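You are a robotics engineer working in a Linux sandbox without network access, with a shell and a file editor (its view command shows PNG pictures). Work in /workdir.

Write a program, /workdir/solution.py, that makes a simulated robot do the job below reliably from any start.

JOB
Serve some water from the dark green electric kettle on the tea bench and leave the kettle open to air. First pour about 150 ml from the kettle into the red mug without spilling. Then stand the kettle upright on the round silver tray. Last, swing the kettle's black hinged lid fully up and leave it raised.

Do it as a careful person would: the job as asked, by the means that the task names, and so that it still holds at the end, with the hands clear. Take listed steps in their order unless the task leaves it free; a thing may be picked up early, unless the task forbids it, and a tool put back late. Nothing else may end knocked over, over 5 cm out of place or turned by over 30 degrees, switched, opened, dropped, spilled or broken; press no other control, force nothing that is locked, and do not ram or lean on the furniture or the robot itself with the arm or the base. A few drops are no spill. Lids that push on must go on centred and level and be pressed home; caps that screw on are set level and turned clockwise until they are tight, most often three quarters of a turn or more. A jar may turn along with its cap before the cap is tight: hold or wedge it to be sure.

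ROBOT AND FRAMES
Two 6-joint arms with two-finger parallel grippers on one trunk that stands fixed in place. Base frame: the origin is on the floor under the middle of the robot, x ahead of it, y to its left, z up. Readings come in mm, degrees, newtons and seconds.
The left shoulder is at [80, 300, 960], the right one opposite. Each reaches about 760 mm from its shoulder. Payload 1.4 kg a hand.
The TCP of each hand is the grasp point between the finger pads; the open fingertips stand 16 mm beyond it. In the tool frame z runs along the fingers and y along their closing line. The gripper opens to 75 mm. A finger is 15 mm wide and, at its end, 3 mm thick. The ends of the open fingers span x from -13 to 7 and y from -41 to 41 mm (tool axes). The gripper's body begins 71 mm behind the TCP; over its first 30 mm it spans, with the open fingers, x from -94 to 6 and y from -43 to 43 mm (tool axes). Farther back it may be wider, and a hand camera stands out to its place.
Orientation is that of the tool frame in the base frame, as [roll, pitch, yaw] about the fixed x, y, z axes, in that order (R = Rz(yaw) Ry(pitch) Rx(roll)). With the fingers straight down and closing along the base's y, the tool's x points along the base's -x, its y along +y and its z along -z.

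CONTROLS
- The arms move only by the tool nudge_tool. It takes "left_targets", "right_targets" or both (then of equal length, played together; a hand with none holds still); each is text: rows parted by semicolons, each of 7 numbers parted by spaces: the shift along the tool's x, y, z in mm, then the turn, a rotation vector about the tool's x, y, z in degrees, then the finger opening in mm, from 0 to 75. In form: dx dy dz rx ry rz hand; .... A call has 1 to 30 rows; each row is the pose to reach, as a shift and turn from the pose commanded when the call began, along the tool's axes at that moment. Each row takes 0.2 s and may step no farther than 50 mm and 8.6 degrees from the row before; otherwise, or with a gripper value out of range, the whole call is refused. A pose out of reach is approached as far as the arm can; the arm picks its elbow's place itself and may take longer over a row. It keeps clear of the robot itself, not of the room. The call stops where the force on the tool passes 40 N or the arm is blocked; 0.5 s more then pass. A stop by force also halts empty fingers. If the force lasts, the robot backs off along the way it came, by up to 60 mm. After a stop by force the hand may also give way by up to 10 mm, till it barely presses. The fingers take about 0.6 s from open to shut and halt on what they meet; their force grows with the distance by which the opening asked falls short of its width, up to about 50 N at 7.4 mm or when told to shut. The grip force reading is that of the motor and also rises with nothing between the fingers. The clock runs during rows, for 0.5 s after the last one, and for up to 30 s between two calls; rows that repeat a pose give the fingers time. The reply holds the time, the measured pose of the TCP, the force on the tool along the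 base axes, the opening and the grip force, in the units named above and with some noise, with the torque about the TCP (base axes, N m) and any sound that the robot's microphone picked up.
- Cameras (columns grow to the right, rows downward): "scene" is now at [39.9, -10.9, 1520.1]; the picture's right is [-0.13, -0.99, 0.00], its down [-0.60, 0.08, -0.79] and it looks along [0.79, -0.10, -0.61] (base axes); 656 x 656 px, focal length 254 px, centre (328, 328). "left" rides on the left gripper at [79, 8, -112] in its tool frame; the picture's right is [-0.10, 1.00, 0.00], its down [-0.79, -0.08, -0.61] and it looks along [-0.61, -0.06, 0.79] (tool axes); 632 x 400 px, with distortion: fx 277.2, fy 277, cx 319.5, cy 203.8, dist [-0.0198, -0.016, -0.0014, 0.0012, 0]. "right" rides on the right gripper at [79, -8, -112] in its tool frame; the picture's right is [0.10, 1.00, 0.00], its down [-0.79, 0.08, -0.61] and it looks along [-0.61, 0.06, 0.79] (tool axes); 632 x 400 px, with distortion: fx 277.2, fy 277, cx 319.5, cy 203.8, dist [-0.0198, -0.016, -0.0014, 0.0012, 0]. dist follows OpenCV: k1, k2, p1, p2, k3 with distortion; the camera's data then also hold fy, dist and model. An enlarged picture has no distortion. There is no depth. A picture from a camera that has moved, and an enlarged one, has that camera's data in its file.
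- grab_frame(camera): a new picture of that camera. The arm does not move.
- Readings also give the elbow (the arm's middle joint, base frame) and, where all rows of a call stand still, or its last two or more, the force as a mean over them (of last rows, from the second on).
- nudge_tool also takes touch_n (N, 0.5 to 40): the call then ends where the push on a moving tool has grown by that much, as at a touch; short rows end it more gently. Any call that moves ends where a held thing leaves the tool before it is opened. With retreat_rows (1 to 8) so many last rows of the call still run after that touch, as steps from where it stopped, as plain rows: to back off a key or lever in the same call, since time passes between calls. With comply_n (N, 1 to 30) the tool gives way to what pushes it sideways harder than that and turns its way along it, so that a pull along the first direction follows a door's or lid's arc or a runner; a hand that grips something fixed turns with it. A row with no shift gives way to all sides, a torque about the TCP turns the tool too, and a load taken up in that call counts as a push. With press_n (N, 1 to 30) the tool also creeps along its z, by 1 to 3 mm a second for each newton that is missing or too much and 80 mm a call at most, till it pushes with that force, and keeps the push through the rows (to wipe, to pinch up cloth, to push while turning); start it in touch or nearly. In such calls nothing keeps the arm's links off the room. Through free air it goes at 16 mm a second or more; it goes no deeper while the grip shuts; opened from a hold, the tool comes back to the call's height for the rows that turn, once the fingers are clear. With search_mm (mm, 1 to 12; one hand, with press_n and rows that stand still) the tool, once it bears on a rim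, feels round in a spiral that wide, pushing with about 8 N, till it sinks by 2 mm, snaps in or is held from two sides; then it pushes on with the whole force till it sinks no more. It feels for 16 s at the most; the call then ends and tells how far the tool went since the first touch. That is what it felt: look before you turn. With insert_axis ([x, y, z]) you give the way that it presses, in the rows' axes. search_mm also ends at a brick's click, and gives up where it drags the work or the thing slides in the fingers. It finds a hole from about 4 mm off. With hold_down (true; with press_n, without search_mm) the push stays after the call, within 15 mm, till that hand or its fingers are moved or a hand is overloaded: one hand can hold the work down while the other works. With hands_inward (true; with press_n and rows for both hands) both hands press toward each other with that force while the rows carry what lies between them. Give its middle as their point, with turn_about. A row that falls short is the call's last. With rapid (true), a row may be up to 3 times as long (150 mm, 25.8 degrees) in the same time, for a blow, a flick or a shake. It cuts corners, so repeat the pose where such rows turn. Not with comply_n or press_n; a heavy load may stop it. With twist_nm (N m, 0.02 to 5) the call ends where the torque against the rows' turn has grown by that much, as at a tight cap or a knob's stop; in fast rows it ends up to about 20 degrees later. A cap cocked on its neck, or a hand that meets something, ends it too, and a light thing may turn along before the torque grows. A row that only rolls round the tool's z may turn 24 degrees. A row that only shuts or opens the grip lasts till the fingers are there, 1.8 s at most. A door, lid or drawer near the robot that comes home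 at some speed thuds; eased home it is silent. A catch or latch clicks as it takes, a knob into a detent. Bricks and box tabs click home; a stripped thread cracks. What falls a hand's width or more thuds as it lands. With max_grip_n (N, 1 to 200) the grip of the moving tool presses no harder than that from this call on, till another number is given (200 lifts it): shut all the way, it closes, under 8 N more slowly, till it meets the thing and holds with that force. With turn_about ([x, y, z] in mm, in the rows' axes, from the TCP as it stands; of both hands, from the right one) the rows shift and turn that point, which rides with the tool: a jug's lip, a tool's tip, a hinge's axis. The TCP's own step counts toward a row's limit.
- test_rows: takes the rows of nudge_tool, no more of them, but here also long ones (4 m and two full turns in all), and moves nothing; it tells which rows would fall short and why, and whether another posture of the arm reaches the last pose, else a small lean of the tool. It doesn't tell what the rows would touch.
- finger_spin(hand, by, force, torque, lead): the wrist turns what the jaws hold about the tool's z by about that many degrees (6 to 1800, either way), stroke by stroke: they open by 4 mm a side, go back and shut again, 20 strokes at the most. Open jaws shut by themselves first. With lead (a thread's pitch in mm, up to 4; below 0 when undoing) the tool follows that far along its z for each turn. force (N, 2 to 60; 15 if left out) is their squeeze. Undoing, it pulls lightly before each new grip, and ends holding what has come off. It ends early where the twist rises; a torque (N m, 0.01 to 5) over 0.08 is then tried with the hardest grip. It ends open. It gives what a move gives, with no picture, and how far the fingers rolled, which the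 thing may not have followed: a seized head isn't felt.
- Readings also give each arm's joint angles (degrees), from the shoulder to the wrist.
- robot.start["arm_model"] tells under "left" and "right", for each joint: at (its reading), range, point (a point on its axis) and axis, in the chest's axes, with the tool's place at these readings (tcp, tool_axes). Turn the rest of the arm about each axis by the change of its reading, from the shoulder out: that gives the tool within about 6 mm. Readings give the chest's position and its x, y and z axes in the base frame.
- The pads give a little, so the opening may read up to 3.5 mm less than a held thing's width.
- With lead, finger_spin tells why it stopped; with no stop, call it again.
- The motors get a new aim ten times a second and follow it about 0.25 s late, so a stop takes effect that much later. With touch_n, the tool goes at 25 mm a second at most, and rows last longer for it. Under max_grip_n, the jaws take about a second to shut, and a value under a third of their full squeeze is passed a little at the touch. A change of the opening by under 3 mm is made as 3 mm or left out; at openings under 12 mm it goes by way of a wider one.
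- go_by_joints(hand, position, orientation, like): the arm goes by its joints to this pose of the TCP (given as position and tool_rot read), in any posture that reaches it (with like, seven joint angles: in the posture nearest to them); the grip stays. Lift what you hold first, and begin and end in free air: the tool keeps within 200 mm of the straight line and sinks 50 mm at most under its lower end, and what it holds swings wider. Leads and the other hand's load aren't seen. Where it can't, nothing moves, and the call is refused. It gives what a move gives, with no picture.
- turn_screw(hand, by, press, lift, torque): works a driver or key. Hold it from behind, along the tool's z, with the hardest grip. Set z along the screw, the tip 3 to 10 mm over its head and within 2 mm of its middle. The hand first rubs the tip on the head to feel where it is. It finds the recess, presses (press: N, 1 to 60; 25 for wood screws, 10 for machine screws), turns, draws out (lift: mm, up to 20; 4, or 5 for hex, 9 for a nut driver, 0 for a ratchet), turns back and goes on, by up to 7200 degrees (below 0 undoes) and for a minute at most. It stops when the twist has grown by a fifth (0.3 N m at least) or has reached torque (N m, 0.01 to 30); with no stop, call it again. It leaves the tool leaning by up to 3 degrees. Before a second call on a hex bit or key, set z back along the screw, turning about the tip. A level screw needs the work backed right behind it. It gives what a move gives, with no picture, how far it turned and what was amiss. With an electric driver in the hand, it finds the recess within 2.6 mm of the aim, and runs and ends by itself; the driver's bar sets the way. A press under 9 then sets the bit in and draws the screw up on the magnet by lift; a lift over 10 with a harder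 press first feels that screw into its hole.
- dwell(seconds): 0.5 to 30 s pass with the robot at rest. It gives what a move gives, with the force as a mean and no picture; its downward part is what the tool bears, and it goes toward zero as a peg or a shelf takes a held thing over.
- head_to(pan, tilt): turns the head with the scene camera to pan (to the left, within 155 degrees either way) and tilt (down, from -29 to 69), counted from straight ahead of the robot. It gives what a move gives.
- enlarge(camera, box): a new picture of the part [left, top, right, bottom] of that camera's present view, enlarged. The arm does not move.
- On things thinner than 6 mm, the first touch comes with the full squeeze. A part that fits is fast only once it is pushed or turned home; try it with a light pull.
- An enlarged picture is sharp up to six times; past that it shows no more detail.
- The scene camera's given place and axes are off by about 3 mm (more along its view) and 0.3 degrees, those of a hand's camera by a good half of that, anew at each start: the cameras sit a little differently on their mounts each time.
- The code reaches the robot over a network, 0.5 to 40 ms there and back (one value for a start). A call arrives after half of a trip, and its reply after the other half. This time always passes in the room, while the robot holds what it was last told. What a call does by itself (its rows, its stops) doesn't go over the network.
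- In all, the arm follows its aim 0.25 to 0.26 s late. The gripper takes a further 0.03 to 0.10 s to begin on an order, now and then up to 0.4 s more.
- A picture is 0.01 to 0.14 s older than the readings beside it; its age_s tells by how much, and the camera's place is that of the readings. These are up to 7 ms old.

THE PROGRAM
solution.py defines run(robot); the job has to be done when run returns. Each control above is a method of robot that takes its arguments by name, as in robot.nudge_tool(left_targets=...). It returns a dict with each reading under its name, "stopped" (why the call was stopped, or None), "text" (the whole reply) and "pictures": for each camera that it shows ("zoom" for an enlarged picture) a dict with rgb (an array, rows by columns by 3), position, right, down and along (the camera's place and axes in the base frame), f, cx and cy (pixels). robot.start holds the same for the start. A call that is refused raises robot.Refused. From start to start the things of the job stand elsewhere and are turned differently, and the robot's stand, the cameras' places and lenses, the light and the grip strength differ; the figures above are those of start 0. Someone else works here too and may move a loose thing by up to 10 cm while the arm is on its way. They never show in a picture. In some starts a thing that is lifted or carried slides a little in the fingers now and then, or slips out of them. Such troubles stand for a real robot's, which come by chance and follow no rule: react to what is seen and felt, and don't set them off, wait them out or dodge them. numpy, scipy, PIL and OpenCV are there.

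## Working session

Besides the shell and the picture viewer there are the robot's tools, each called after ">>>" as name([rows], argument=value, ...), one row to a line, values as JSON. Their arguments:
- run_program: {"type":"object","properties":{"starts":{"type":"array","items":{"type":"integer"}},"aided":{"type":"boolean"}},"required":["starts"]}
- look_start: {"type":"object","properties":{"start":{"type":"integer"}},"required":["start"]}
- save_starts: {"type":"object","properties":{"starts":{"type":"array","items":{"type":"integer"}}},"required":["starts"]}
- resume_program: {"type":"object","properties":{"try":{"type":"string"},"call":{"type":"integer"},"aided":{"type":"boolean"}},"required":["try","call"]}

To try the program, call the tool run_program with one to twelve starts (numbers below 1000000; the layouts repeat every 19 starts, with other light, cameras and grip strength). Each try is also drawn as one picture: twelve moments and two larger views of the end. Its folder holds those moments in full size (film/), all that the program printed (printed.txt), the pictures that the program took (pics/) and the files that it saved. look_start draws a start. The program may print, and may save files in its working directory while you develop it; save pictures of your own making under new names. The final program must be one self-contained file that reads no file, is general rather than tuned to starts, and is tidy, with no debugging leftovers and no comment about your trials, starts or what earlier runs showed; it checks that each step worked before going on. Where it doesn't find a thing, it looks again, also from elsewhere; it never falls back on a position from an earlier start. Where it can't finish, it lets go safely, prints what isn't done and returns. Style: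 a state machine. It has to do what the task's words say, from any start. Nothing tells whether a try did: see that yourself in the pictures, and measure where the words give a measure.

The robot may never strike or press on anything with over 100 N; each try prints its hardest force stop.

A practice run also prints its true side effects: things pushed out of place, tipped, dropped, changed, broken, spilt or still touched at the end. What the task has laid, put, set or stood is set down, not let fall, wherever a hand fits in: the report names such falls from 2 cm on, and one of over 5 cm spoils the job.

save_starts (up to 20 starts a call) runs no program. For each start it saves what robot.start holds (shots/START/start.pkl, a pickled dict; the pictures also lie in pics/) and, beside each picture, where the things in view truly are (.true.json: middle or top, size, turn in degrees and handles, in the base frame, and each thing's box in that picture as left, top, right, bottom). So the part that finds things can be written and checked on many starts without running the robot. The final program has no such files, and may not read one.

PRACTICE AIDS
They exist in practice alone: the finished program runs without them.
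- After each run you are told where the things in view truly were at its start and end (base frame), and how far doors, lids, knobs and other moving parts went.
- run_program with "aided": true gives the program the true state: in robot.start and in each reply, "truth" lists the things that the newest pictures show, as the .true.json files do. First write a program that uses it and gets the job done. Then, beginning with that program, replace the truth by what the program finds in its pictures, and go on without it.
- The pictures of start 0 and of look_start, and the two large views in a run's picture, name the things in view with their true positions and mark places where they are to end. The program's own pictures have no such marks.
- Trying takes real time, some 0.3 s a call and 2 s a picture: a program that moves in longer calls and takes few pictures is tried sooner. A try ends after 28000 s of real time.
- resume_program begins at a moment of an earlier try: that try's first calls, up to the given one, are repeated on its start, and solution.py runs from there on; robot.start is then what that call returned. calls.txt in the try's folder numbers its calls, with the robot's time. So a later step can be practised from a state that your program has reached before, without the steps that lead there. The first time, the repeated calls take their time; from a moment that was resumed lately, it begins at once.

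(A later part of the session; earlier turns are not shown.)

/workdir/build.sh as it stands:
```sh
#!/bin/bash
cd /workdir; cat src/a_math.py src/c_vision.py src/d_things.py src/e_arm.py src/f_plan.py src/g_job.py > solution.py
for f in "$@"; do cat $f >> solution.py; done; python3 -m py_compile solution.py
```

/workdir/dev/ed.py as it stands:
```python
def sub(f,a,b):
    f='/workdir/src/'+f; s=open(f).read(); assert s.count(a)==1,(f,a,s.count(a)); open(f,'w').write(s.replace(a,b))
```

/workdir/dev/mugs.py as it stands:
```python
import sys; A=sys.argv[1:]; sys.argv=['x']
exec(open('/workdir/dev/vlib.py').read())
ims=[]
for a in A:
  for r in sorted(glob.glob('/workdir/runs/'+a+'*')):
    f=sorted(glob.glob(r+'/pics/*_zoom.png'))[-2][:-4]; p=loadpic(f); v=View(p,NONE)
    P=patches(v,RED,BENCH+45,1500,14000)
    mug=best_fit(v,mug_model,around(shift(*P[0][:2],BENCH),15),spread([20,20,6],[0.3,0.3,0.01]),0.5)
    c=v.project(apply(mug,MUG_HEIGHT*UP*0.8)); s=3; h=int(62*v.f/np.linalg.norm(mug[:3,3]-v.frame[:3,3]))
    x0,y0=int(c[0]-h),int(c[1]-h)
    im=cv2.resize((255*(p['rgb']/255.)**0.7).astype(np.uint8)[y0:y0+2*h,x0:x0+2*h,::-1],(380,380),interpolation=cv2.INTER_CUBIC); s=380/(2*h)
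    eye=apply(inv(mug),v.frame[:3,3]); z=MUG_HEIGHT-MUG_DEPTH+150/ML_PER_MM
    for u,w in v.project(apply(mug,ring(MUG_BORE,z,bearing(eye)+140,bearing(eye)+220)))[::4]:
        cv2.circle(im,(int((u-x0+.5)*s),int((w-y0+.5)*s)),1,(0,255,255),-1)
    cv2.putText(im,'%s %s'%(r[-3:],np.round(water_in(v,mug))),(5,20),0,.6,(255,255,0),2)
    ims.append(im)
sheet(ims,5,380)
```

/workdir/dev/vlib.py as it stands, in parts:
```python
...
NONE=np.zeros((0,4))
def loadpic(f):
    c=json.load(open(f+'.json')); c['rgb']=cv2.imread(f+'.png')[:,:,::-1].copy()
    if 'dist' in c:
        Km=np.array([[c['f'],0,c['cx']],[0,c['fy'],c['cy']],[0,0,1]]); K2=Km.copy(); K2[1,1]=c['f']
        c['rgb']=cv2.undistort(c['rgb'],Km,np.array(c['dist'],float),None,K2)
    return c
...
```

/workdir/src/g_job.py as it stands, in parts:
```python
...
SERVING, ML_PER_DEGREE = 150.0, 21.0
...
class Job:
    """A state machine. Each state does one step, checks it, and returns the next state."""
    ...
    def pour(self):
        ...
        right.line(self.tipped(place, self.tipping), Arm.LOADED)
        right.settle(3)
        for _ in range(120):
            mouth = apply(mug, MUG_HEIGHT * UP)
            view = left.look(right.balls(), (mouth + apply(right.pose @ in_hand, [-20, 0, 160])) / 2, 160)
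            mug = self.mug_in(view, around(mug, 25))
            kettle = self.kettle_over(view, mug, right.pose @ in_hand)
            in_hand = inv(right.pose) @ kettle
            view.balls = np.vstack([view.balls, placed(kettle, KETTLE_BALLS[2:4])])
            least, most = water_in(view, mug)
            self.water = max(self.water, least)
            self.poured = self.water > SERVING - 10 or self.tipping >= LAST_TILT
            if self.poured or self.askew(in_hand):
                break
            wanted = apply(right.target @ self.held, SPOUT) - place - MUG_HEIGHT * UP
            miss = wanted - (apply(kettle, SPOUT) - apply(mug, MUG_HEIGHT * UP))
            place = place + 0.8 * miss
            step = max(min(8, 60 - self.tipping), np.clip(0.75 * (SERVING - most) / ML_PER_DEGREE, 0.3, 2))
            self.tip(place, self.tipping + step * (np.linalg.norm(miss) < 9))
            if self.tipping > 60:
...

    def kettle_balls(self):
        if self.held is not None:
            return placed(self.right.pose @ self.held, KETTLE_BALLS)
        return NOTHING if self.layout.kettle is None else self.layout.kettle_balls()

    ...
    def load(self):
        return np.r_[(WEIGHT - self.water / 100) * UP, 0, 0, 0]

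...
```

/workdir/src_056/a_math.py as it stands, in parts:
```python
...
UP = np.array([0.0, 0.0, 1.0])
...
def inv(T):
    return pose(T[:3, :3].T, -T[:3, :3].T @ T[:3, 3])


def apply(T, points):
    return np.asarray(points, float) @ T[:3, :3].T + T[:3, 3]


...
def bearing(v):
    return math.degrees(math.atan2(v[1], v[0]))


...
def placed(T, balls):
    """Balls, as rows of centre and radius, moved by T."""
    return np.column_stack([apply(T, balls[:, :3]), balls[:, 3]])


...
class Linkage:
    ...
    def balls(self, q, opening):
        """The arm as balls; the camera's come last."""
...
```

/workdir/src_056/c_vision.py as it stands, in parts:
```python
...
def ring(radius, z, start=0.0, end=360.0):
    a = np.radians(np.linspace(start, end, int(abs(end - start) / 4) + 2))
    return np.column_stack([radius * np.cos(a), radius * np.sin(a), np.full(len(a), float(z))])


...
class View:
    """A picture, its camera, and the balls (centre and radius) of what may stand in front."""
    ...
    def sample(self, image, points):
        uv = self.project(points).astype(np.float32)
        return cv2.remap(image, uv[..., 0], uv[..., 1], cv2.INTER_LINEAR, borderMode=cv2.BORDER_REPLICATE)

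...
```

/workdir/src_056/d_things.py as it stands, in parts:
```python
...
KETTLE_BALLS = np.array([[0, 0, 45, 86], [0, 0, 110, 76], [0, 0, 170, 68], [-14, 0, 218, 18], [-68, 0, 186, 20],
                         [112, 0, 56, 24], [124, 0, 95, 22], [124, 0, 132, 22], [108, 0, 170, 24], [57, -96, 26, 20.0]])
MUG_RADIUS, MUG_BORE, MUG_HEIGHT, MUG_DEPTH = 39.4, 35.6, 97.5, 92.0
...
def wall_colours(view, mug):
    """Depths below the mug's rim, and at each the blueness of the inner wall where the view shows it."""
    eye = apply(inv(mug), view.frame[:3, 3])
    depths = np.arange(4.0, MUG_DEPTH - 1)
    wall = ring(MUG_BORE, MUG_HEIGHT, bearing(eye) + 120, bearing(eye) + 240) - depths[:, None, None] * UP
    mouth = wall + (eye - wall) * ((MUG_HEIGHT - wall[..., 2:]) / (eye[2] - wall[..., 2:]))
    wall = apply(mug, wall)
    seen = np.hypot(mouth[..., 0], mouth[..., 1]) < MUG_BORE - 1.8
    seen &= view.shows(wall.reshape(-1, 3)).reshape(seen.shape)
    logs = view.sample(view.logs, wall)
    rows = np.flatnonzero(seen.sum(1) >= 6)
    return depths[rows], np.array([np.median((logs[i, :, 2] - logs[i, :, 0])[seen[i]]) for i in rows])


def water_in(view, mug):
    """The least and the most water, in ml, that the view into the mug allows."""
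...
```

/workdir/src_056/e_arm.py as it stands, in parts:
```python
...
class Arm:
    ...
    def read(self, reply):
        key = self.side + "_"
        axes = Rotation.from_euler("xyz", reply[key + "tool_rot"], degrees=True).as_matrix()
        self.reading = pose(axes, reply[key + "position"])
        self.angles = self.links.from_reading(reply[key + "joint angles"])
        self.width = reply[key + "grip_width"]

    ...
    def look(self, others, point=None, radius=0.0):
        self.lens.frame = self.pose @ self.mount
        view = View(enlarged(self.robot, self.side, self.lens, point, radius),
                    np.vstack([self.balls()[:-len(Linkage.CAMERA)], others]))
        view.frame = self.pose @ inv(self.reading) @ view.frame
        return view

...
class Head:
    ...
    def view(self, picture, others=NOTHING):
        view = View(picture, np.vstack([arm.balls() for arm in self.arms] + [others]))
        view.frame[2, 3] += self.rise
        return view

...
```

View /tmp/m.png

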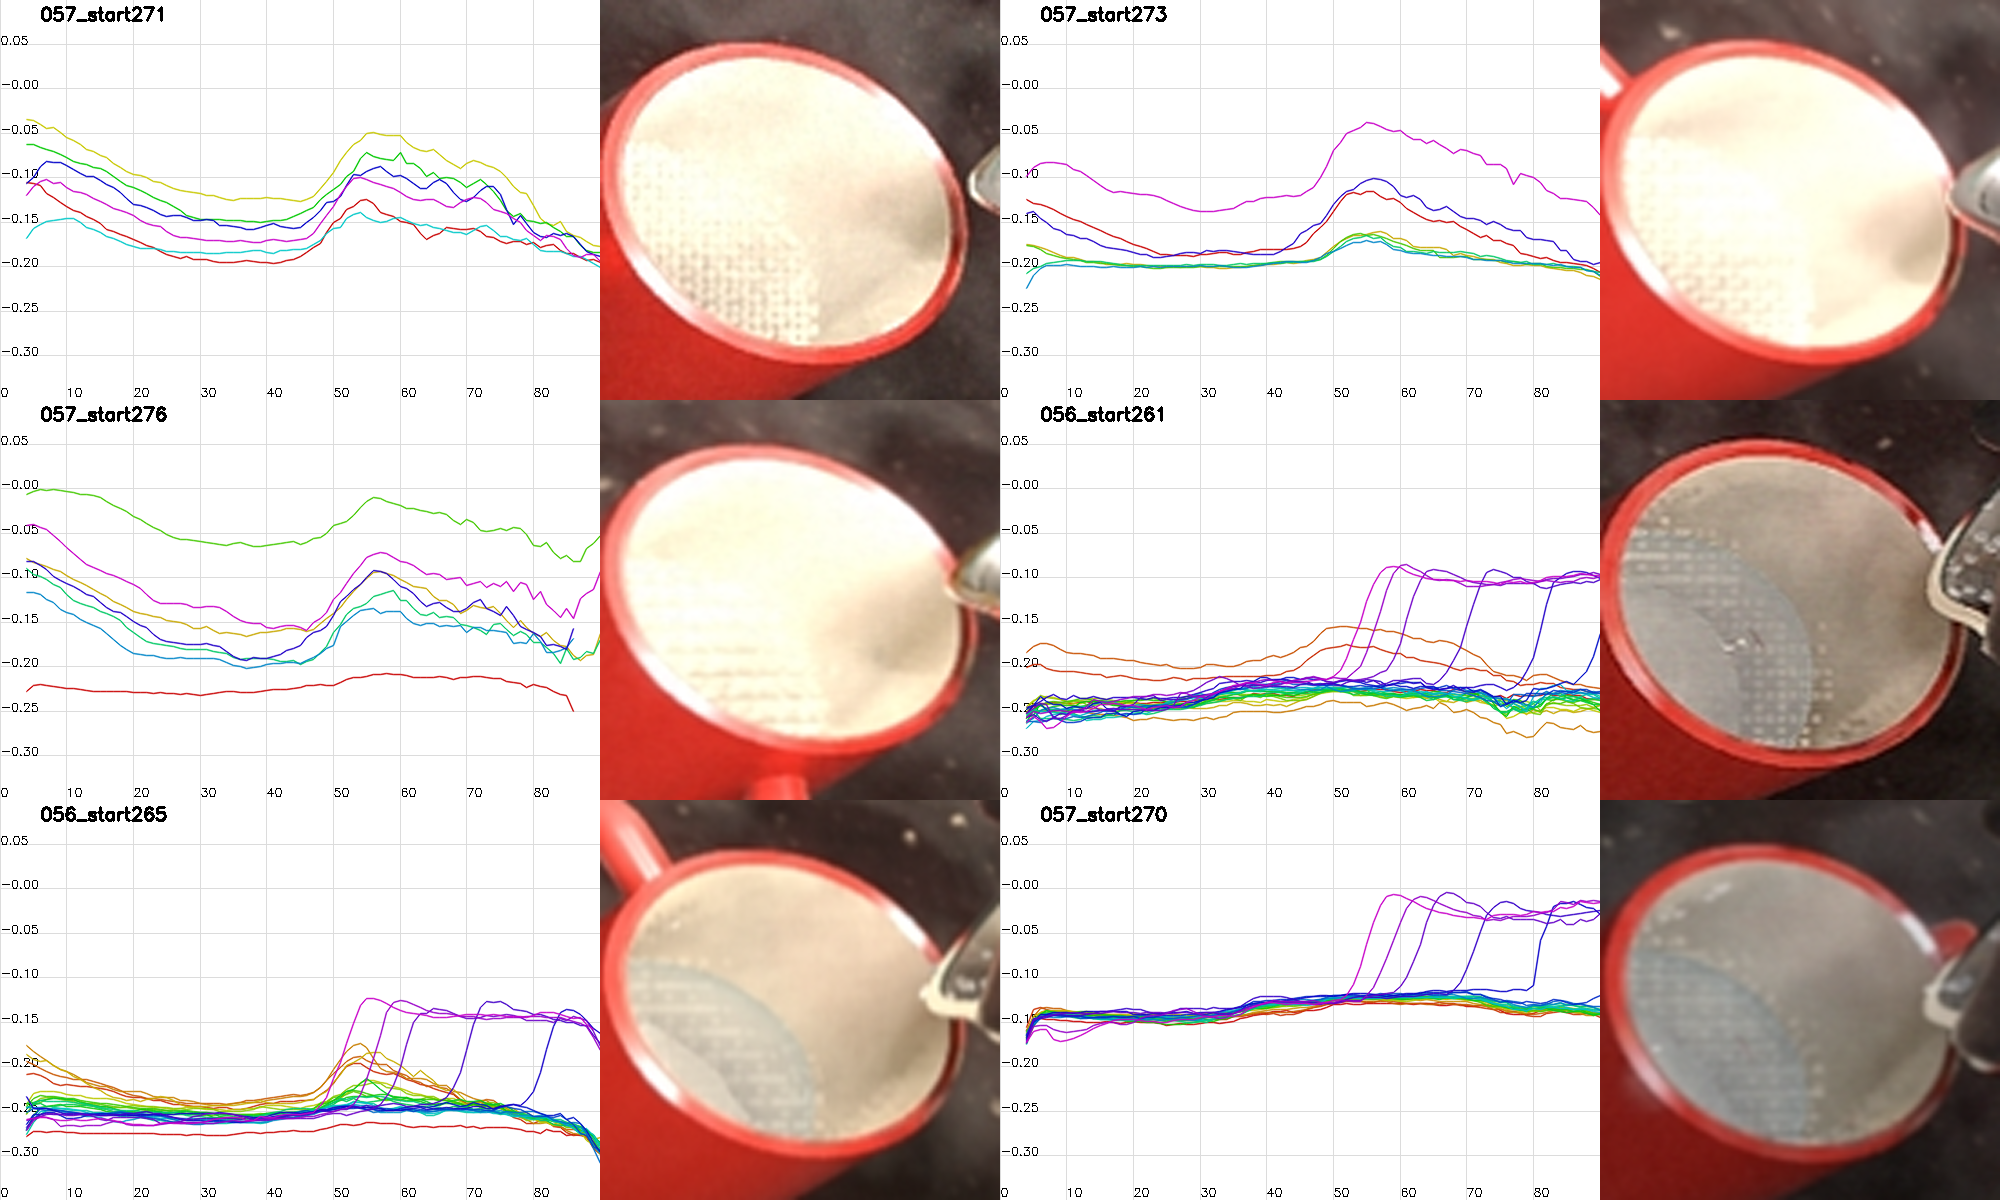

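```bash
cd /workdir && cat > dev/expo.py <<'EOF'
import sys; A=sys.argv[1:]; sys.argv=['x']
exec(open('/workdir/dev/vlib.py').read())
S=pickle.load(open('/workdir/dev/pourset.pkl','rb'))
for a in A:
    r=[k for k in S if k.endswith(a)][0]; print(r)
    for d in S[r]:
        p=loadpic(d['f']); v=View(p,NONE); mug=d['mug']; eye=apply(inv(mug),v.frame[:3,3]); rgb=p['rgb'].astype(np.float32)
        side=apply(mug,np.stack([ring(38.5,z,bearing(eye)-60,bearing(eye)+60) for z in range(20,80,5)]))
        bench=apply(mug,np.stack([ring(R,0,bearing(eye)-60,bearing(eye)+60) for R in range(60,110,5)]))
        wall=apply(mug,np.stack([ring(MUG_BORE,z,bearing(eye)+150,bearing(eye)+210) for z in range(30,85,3)]))
        w=v.sample(rgb,wall)
        print(d['f'][-8:-5],'f %.0f'%p['f'],'mean %.0f med %.0f p95 %.0f'%(rgb.mean(),np.median(rgb),np.percentile(rgb,95)),'side',np.median(v.sample(rgb,side),(0,1)),'bench',np.median(v.sample(rgb,bench),(0,1)),'wall',np.median(w,(0,1)),'clip %.2f'%(w[...,0]>250).mean())
EOF
python3 dev/expo.py 276 273 271 265 261
```

```text
057_start276
071 f 471 mean 85 med 57 p95 233 side [125.4  27.1  19.9] bench [47.4 37.8 34.8] wall [209.2 190.2 165.6] clip 0.00
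075 f 463 mean 108 med 88 p95 253 side [164.8  38.8  29.2] bench [66.2 51.8 47.6] wall [254.6 248.4 221.6] clip 1.00
078 f 451 mean 118 med 98 p95 255 side [186.4  45.5  34.9] bench [74.5 59.7 55. ] wall [254.7 254.6 246.6] clip 1.00
082 f 442 mean 107 med 87 p95 253 side [167.5  39.3  29.7] bench [65.  51.7 47.5] wall [254.2 244.6 217.2] clip 0.85
085 f 442 mean 105 med 85 p95 253 side [166.7  39.6  29.7] bench [63.3 51.2 46.6] wall [253.9 240.1 213.1] clip 0.73
089 f 446 mean 107 med 88 p95 254 side [172.7  41.   30.9] bench [66.1 52.8 48.4] wall [254.3 247.9 219.5] clip 0.84
093 f 446 mean 112 med 92 p95 255 side [179.3  43.4  33.3] bench [70.4 57.  52.3] wall [254.5 254.  229. ] clip 0.89
057_start273
072 f 515 mean 100 med 75 p95 255 side [172.4  40.   32.4] bench [65.6 54.  51.2] wall [254.8 242.  215.9] clip 0.96
075 f 462 mean 99 med 80 p95 244 side [161.5  36.7  29.4] bench [63.  51.1 48.9] wall [249.4 228.7 204. ] clip 0.44
078 f 455 mean 99 med 79 p95 246 side [161.   36.2  29.3] bench [63.2 50.9 48.6] wall [250.  228.7 204.7] clip 0.50
082 f 449 mean 99 med 80 p95 246 side [164.   37.2  30. ] bench [62.6 50.  47.4] wall [250.4 228.8 205. ] clip 0.53
086 f 450 mean 97 med 78 p95 243 side [161.4  36.9  29.4] bench [61.3 49.4 46.7] wall [246.9 225.5 202. ] clip 0.29
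089 f 450 mean 106 med 86 p95 255 side [176.5  41.1  33.2] bench [67.9 54.9 52. ] wall [254.7 245.9 220.4] clip 0.96
093 f 447 mean 113 med 94 p95 255 side [191.6  45.5  37. ] bench [74.1 60.  57.2] wall [254.9 254.7 236.8] clip 0.95
057_start271
074 f 462 mean 99 med 73 p95 255 side [155.9  37.6  29.4] bench [59.9 48.8 45.2] wall [254.2 241.8 213.8] clip 0.93
077 f 463 mean 107 med 90 p95 252 side [167.1  40.8  31.9] bench [67.8 55.2 50.8] wall [254.3 254.1 231.7] clip 0.99
080 f 450 mean 106 med 88 p95 252 side [163.7  40.2  31.8] bench [66.2 53.5 49.5] wall [254.5 252.8 228.2] clip 0.99
084 f 445 mean 99 med 82 p95 240 side [157.2  37.8  29.7] bench [60.5 48.  44.7] wall [250.4 234.9 210.6] clip 0.52
088 f 450 mean 105 med 87 p95 251 side [167.6  40.9  32.4] bench [64.1 51.7 47.8] wall [254.1 249.4 223.4] clip 0.88
091 f 451 mean 103 med 86 p95 250 side [165.3  40.5  32.3] bench [64.3 51.3 47.7] wall [253.5 246.4 220.7] clip 0.77
056_start265
098 f 504 mean 85 med 57 p95 236 side [129.6  29.8  21. ] bench [48.3 37.  33.2] wall [218.6 195.  164.1] clip 0.00
101 f 462 mean 98 med 78 p95 237 side [148.6  34.8  25.2] bench [57.  43.1 38.4] wall [243.  224.5 191.8] clip 0.01
104 f 460 mean 102 med 82 p95 244 side [154.7  36.7  26.5] bench [59.8 45.3 40.3] wall [250.2 232.  198.4] clip 0.52
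106 f 457 mean 104 med 84 p95 246 side [157.6  37.5  27.1] bench [60.5 45.5 40.8] wall [254.2 235.8 201.8] clip 0.93
108 f 454 mean 105 med 84 p95 251 side [161.3  38.5  27.9] bench [63.8 49.2 43.6] wall [254.7 238.8 203.8] clip 0.98
111 f 450 mean 98 med 78 p95 236 side [150.5  34.9  25.2] bench [58.4 44.8 39.8] wall [241.1 221.6 188.7] clip 0.01
114 f 450 mean 98 med 78 p95 235 side [150.8  34.6  25.1] bench [58.  44.7 39.5] wall [239.9 220.4 187.4] clip 0.00
118 f 449 mean 97 med 77 p95 233 side [149.3  34.7  24.9] bench [56.5 43.3 38.1] wall [235.8 216.2 184. ] clip 0.00
122 f 449 mean 99 med 79 p95 238 side [153.6  35.6  25.7] bench [58.  44.7 40. ] wall [241.4 221.4 188.6] clip 0.01
125 f 450 mean 94 med 75 p95 229 side [147.   33.6  24.1] bench [55.6 42.6 38. ] wall [232.2 212.8 180.9] clip 0.00
129 f 450 mean 104 med 83 p95 251 side [162.6  39.   28.1] bench [62.  48.3 43. ] wall [253.6 233.4 198.5] clip 0.71
133 f 448 mean 101 med 81 p95 245 side [159.2  37.4  27.3] bench [60.5 47.1 41.8] wall [245.9 224.6 191.1] clip 0.20
136 f 451 mean 100 med 79 p95 242 side [157.1  36.8  26.7] bench [59.1 45.8 40.5] wall [244.  222.7 189.1] clip 0.10
140 f 446 mean 101 med 80 p95 246 side [160.8  38.   27.4] bench [60.4 46.8 41.9] wall [243. 221. 188.] clip 0.14
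143 f 446 mean 100 med 79 p95 244 side [159.   37.2  27. ] bench [58.8 45.8 40.3] wall [239.4 217.7 185.2] clip 0.01
147 f 444 mean 102 med 81 p95 249 side [163.9  39.   28.3] bench [60.4 46.8 41.2] wall [243.3 220.7 187.9] clip 0.17
150 f 446 mean 94 med 74 p95 232 side [151.2  35.2  25.1] bench [55.7 42.9 38. ] wall [224.8 203.5 173.3] clip 0.00
154 f 444 mean 92 med 72 p95 225 side [148.1  34.2  24.5] bench [54.3 41.8 36.9] wall [218.9 198.  168.4] clip 0.00
157 f 444 mean 94 med 74 p95 229 side [153.7  36.   25.9] bench [55.7 42.9 38.1] wall [220.4 199.  170. ] clip 0.00
161 f 444 mean 103 med 82 p95 249 side [168.6  40.3  29.5] bench [61.  47.8 42.6] wall [244.8 221.5 189.4] clip 0.19
164 f 440 mean 94 med 74 p95 227 side [154.8  36.4  26.2] bench [55.2 43.2 38.3] wall [218.2 196.4 168.7] clip 0.00
167 f 440 mean 98 med 78 p95 238 side [163.2  38.6  28.1] bench [58.2 45.1 40.4] wall [223.1 202.2 175.3] clip 0.00
171 f 437 mean 87 med 68 p95 211 side [144.1  33.   23.7] bench [51.2 39.3 34.9] wall [192.1 176.8 154.6] clip 0.00
174 f 440 mean 101 med 81 p95 245 side [168.7  40.1  29.5] bench [60.2 47.  42.1] wall [224.2 207.8 181.9] clip 0.00
056_start261
042 f 525 mean 76 med 48 p95 199 side [107.8  23.9  18.1] bench [37.9 29.6 27.4] wall [174.2 155.6 136.6] clip 0.00
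045 f 479 mean 98 med 77 p95 234 side [152.5  36.4  29.3] bench [56.6 45.5 42.1] wall [233.7 212.5 188.7] clip 0.01
048 f 480 mean 93 med 74 p95 220 side [147.5  35.1  27.7] bench [54.3 42.5 40.2] wall [222.4 204.2 183.3] clip 0.00
104 f 503 mean 83 med 51 p95 252 side [89.1 18.5 13.7] bench [47.5 39.3 37. ] wall [167.7 149.  128.6] clip 0.00
107 f 457 mean 85 med 67 p95 211 side [110.9  24.8  18.8] bench [63.8 55.1 51. ] wall [202.4 180.9 157.3] clip 0.00
109 f 462 mean 92 med 73 p95 225 side [120.7  27.5  21.1] bench [68.5 58.7 55.9] wall [219.1 196.3 171.6] clip 0.00
112 f 453 mean 91 med 72 p95 226 side [120.2  27.   20.3] bench [63.8 53.3 49.6] wall [207.3 185.9 162. ] clip 0.00
115 f 452 mean 86 med 67 p95 214 side [111.3  24.7  18.4] bench [59.9 49.9 46.5] wall [196.1 176.  154. ] clip 0.00
119 f 452 mean 86 med 68 p95 216 side [113.6  25.2  18.7] bench [60.3 50.  46.9] wall [194.4 174.9 152.5] clip 0.00
123 f 449 mean 96 med 76 p95 240 side [127.5  29.3  22.7] bench [65.1 54.7 51.2] wall [204.7 183.9 161.8] clip 0.00
126 f 449 mean 79 med 61 p95 200 side [104.9  22.7  16.9] bench [53.9 44.7 42.3] wall [172.3 154.7 135.2] clip 0.00
130 f 448 mean 85 med 66 p95 217 side [113.2  25.2  18.9] bench [57.6 48.6 45. ] wall [185.2 165.8 144.8] clip 0.00
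133 f 450 mean 87 med 68 p95 221 side [118.1  26.7  20.3] bench [58.7 48.2 44.9] wall [182.9 163.9 143.1] clip 0.00
137 f 447 mean 87 med 68 p95 221 side [117.5  26.5  20.2] bench [59.2 48.8 44.4] wall [186.5 167.9 146.6] clip 0.00
140 f 446 mean 88 med 68 p95 223 side [121.6  27.3  20.7] bench [56.2 47.3 44.5] wall [181.1 161.7 141.6] clip 0.00
144 f 444 mean 89 med 69 p95 226 side [123.   27.7  21.1] bench [56.8 46.9 43.4] wall [180.5 161.9 142.6] clip 0.00
147 f 444 mean 89 med 69 p95 225 side [122.6  27.4  20.7] bench [55.8 46.3 42.7] wall [184.3 166.1 146. ] clip 0.00
151 f 440 mean 83 med 64 p95 212 side [114.8  25.5  19.3] bench [50.9 41.7 37.9] wall [165.1 148.7 130.8] clip 0.00
154 f 440 mean 93 med 73 p95 235 side [129.8  29.7  22.7] bench [54.8 46.6 42.9] wall [181.6 163.5 144.5] clip 0.00
157 f 439 mean 85 med 66 p95 217 side [118.5  26.4  20.2] bench [51.7 43.3 40.3] wall [165.7 148.7 130.8] clip 0.00
161 f 438 mean 91 med 71 p95 229 side [127.1  29.1  22.3] bench [56.3 47.1 43.3] wall [174.2 157.6 140.3] clip 0.00
164 f 438 mean 93 med 72 p95 233 side [129.3  29.7  22.9] bench [56.5 48.1 44.7] wall [175.6 157.6 139.1] clip 0.00
168 f 435 mean 85 med 66 p95 215 side [118.3  26.2  20. ] bench [50.7 43.4 39.9] wall [156.2 143.3 129. ] clip 0.00
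171 f 435 mean 89 med 70 p95 226 side [125.6  28.6  21.6] bench [53.7 45.2 42. ] wall [162.4 151.2 137.7] clip 0.00
174 f 435 mean 87 med 68 p95 221 side [120.9  27.4  20.5] bench [53.6 44.4 41.4] wall [158.6 148.  135.2] clip 0.00
```

```bash
cd /workdir && cat > dev/expo2.py <<'EOF'
import sys; A=sys.argv[1:]; sys.argv=['x']
exec(open('/workdir/dev/vlib.py').read())
for r in A:
    wide={}
    for f in sorted(glob.glob('/workdir/runs/%s/pics/*.json'%r)):
        if f.endswith('true.json'): continue
        p=loadpic(f[:-5]); v=View(p,NONE)
        key=None
        for k,(pos,ax,w,wp) in wide.items():
            if np.linalg.norm(pos-v.frame[:3,3])<1.5 and np.linalg.norm(ax-v.frame[:3,2])<0.01: key=k
        if p['f']<300:
            if key: del wide[key]
            wide[f]=(v.frame[:3,3],v.frame[:3,2],v,p); continue
        if key is None: continue
        w,wp=wide[key][2:]
        H,W=p['rgb'].shape[:2]; uv=np.stack(np.meshgrid(np.arange(10,W-10,6.),np.arange(10,H-10,6.)),-1)
        q=(w.centre+(uv-v.centre)/v.f*w.f).astype(np.float32)
        a=cv2.remap(cv2.GaussianBlur(wp['rgb'].astype(np.float32),(0,0),1.5),q[...,0],q[...,1],cv2.INTER_LINEAR).mean(2)
        b=cv2.GaussianBlur(p['rgb'].astype(np.float32),(0,0),1.5*v.f/w.f)[uv[...,1].astype(int),uv[...,0].astype(int)].mean(2)
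        ok=(a>20)&(a<200)
        print(f[-14:-5],'cam z %.0f f %.0f'%(v.frame[2,3],p['f']),'wide crop mean %.0f zoom mean %.0f ratio %.2f'%(a.mean(),b.mean(),np.median(b[ok]/a[ok])),'wide all %.0f'%wp['rgb'].mean())
EOF
python3 dev/expo2.py 057_start271 057_start276
```

```text
/074_zoom cam z 1375 f 462 wide crop mean 87 zoom mean 98 ratio 0.95 wide all 140
/006_zoom cam z 1509 f 901 wide crop mean 52 zoom mean 95 ratio 1.93 wide all 102
/007_zoom cam z 1509 f 1845 wide crop mean 49 zoom mean 92 ratio 2.00 wide all 102
/008_zoom cam z 1509 f 1535 wide crop mean 61 zoom mean 103 ratio 1.85 wide all 102
/034_zoom cam z 1509 f 842 wide crop mean 55 zoom mean 98 ratio 1.93 wide all 102
/035_zoom cam z 1509 f 1845 wide crop mean 49 zoom mean 89 ratio 1.92 wide all 102
/036_zoom cam z 1509 f 1535 wide crop mean 62 zoom mean 103 ratio 1.84 wide all 102
/060_zoom cam z 1509 f 876 wide crop mean 72 zoom mean 107 ratio 1.43 wide all 102
/062_zoom cam z 1509 f 2340 wide crop mean 63 zoom mean 87 ratio 1.61 wide all 106
/069_zoom cam z 1509 f 1827 wide crop mean 42 zoom mean 78 ratio 1.93 wide all 105
/071_zoom cam z 1369 f 471 wide crop mean 86 zoom mean 84 ratio 0.81 wide all 133
/098_zoom cam z 1509 f 1535 wide crop mean 61 zoom mean 103 ratio 1.86 wide all 105
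/101_zoom cam z 1509 f 936 wide crop mean 72 zoom mean 104 ratio 1.31 wide all 105
/103_zoom cam z 1509 f 1535 wide crop mean 57 zoom mean 101 ratio 1.92 wide all 106
/116_zoom cam z 1509 f 959 wide crop mean 51 zoom mean 94 ratio 1.91 wide all 102
/117_zoom cam z 1509 f 1845 wide crop mean 48 zoom mean 89 ratio 1.93 wide all 102
/118_zoom cam z 1509 f 1535 wide crop mean 49 zoom mean 91 ratio 1.92 wide all 102
/166_zoom cam z 1509 f 959 wide crop mean 51 zoom mean 95 ratio 1.92 wide all 101
/167_zoom cam z 1509 f 1845 wide crop mean 48 zoom mean 89 ratio 1.93 wide all 101
/168_zoom cam z 1509 f 1535 wide crop mean 49 zoom mean 91 ratio 1.92 wide all 101
/194_zoom cam z 1509 f 959 wide crop mean 51 zoom mean 95 ratio 1.92 wide all 101
/195_zoom cam z 1509 f 1845 wide crop mean 48 zoom mean 88 ratio 1.93 wide all 101
/196_zoom cam z 1509 f 1547 wide crop mean 49 zoom mean 92 ratio 1.92 wide all 101
```

```bash
cd /workdir && python3 dev/mugs.py 050 051 2>&1 | tail -3; sed -n 1,45p runs/057_start278/calls.txt | cut -c1-100 | paste - - -
```

```text
1 3.8 s nudge_tool	2 7.6 s nudge_tool	3 8.7 s head_to
4 8.7 s grab_frame	5 8.8 s enlarge	6 10.0 s enlarge
7 10.5 s enlarge	8 15.3 s nudge_tool	9 16.1 s nudge_tool
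10 16.1 s enlarge	11 18.9 s nudge_tool	12 19.7 s nudge_tool
13 20.4 s nudge_tool	14 20.4 s enlarge	15 22.9 s nudge_tool
16 23.6 s nudge_tool	17 25.2 s nudge_tool	18 25.9 s nudge_tool
19 32.5 s nudge_tool	20 33.2 s nudge_tool	21 35.2 s nudge_tool
22 36.7 s nudge_tool	23 39.4 s nudge_tool	24 41.7 s nudge_tool
25 45.5 s nudge_tool	26 46.5 s head_to	27 46.5 s grab_frame
28 46.6 s enlarge	29 47.8 s enlarge	30 48.2 s enlarge
31 52.5 s nudge_tool	32 54.2 s nudge_tool	33 55.0 s nudge_tool
34 55.0 s enlarge	35 56.3 s nudge_tool	36 58.5 s nudge_tool
37 62.6 s nudge_tool	38 63.6 s head_to	39 63.7 s grab_frame
40 63.7 s enlarge	41 65.2 s enlarge	42 65.6 s enlarge
43 70.0 s nudge_tool	44 71.7 s nudge_tool	45 72.4 s nudge_tool
```

View /tmp/m.png

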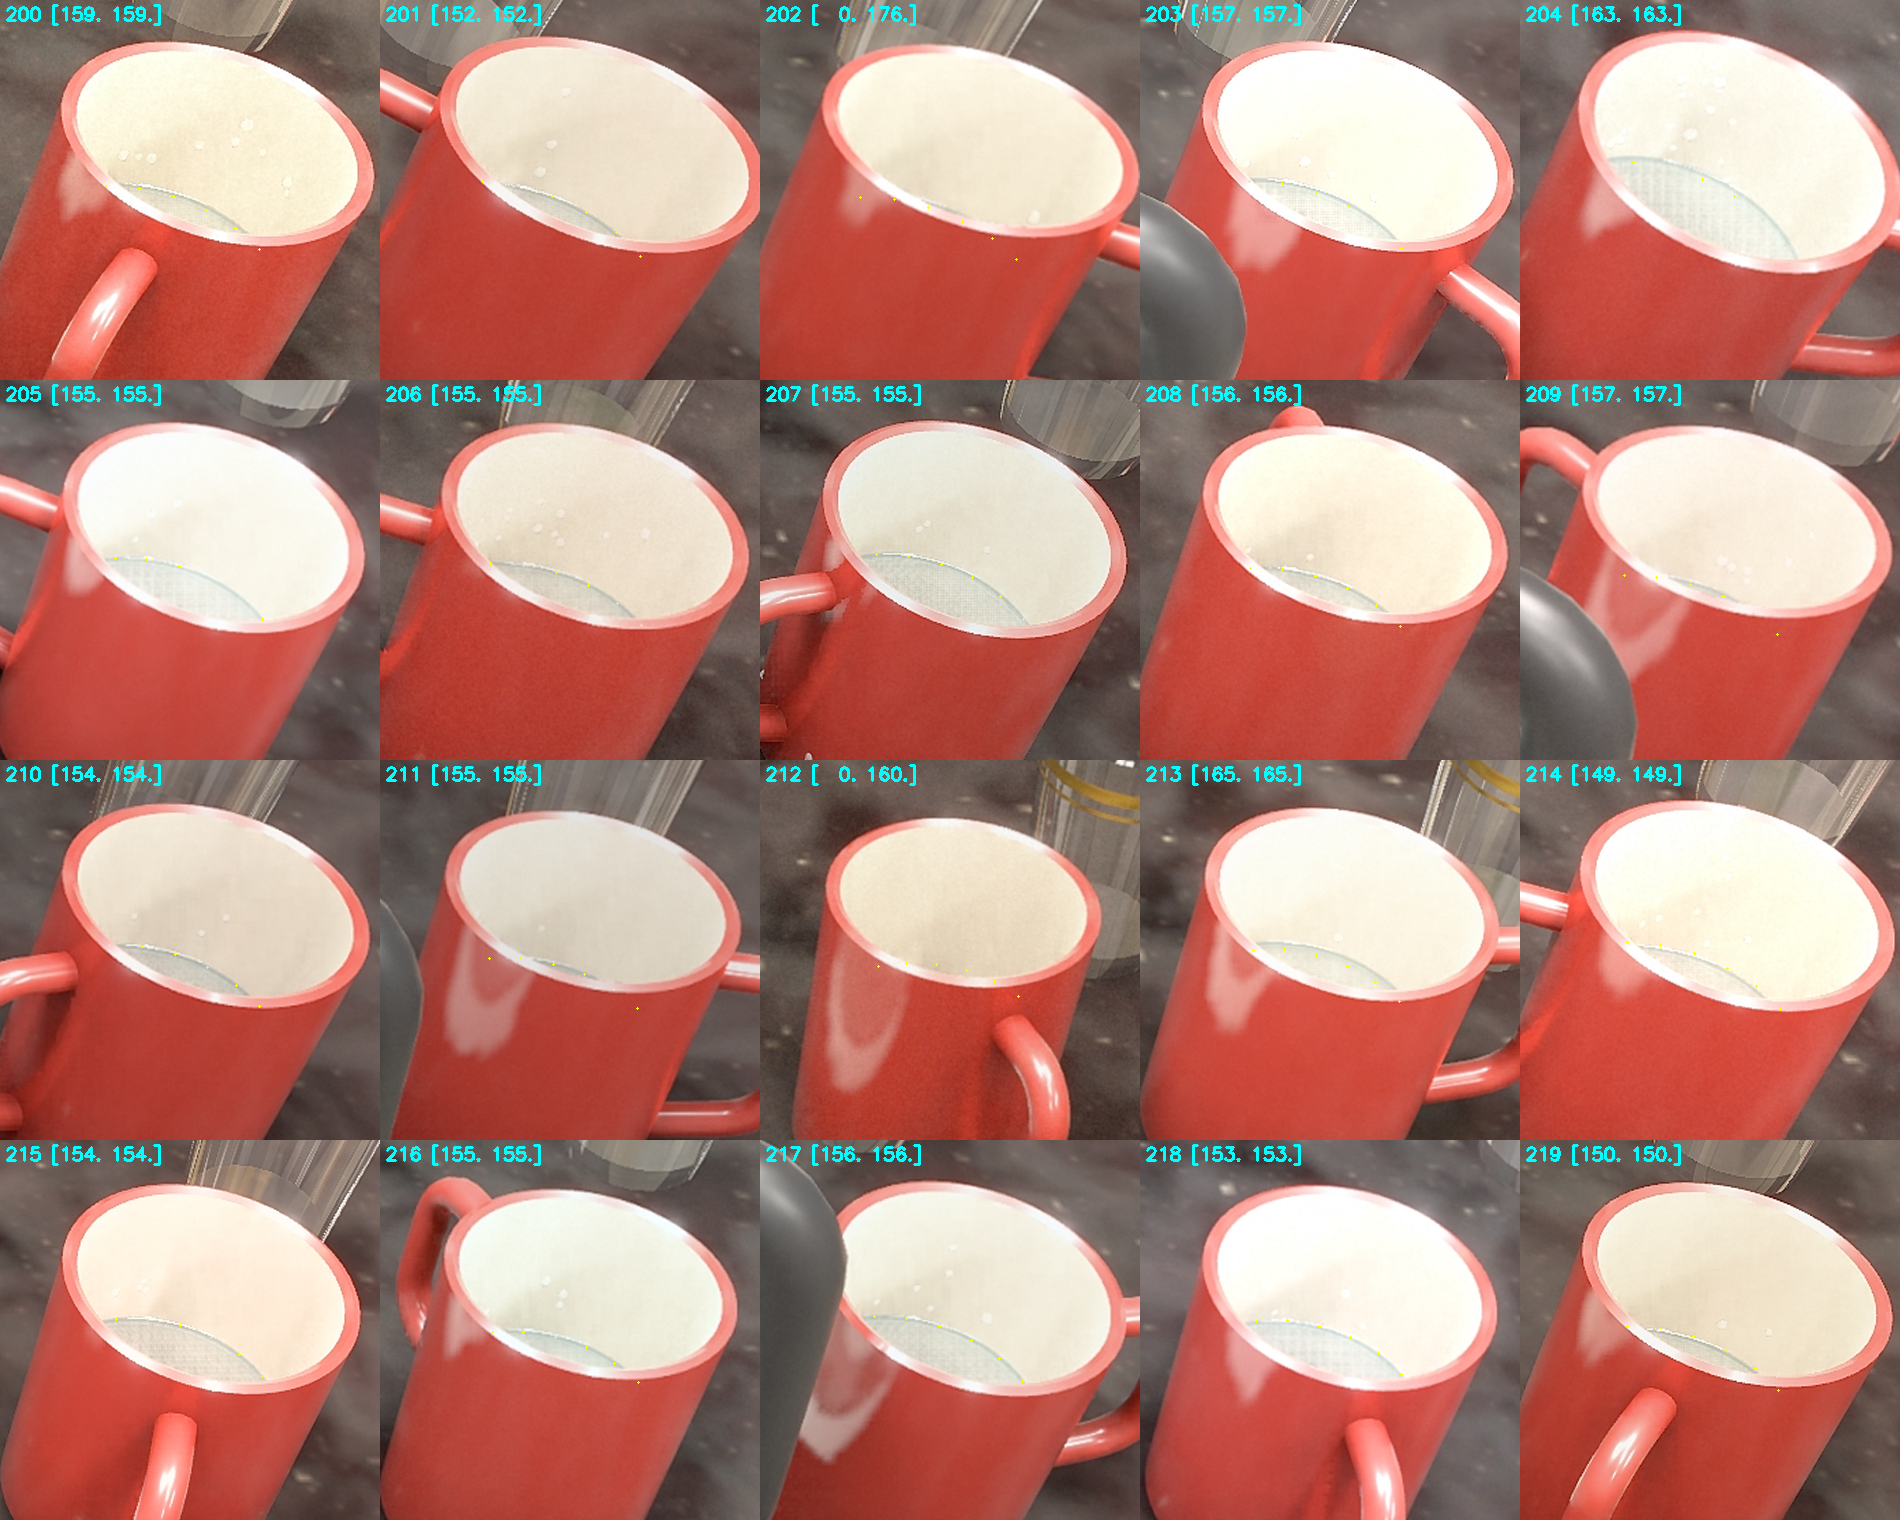

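```bash
cd /workdir && python3 - <<'EOF'
exec(open('dev/ed.py').read())
sub('g_job.py','''            view.balls = np.vstack([view.balls, placed(kettle, KETTLE_BALLS[2:4])])
            least, most = water_in(view, mug)
            self.water = max(self.water, least)
''','''            least, most = self.gauge(mug, kettle)
            self.water, most = max(self.water, least), max(self.water, most)
''')
sub('g_job.py','''    def kettle_balls(self):
''','''    def gauge(self, mug, kettle):
        """The least and the most water in the mug. A picture of its mouth alone is exposed for the white inside."""
        others = np.vstack([self.right.balls(), placed(kettle, KETTLE_BALLS[2:4])])
        looks = (water_in(self.left.look(others, apply(mug, MUG_HEIGHT * UP), MUG_BORE), mug) for _ in range(3))
        least, most = next(looks)
        if most > self.water - 15 and least < min(self.water + 65, SERVING - 10):
            return least, most
        return sorted([(least, most), *looks])[1]       # an unlikely or a final level takes two pictures of three

    def kettle_balls(self):
''')
sub('d_things.py','''    logs = view.sample(view.logs, wall)
''','''    logs = view.sample(view.logs, wall)
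    seen &= logs.max(-1) < math.log(252)        # overexposure changes the hue
''')
EOF
cat > src/z_stop.py <<'EOF'

def _stop(self):
    raise SystemExit
Job.place = _stop
EOF
./build.sh src/y_dev.py src/z_stop.py; awk 'length>120' src/[a-g]*.py
python3 - <<'EOF'
import cv2,numpy as np,glob
fs=sorted(glob.glob('/workdir/runs/057_start278/pics/*_zoom.png'))[5:13]; print([f[-12:] for f in fs])
ims=[cv2.resize(cv2.imread(f),(480,400)) for f in fs]
cv2.imwrite('/tmp/m.png',np.vstack([np.hstack(ims[:4]),np.hstack(ims[4:])]))
EOF
```

```text
['035_zoom.png', '036_zoom.png', '037_zoom.png', '042_zoom.png', '050_zoom.png', '051_zoom.png', '052_zoom.png', '057_zoom.png']
```

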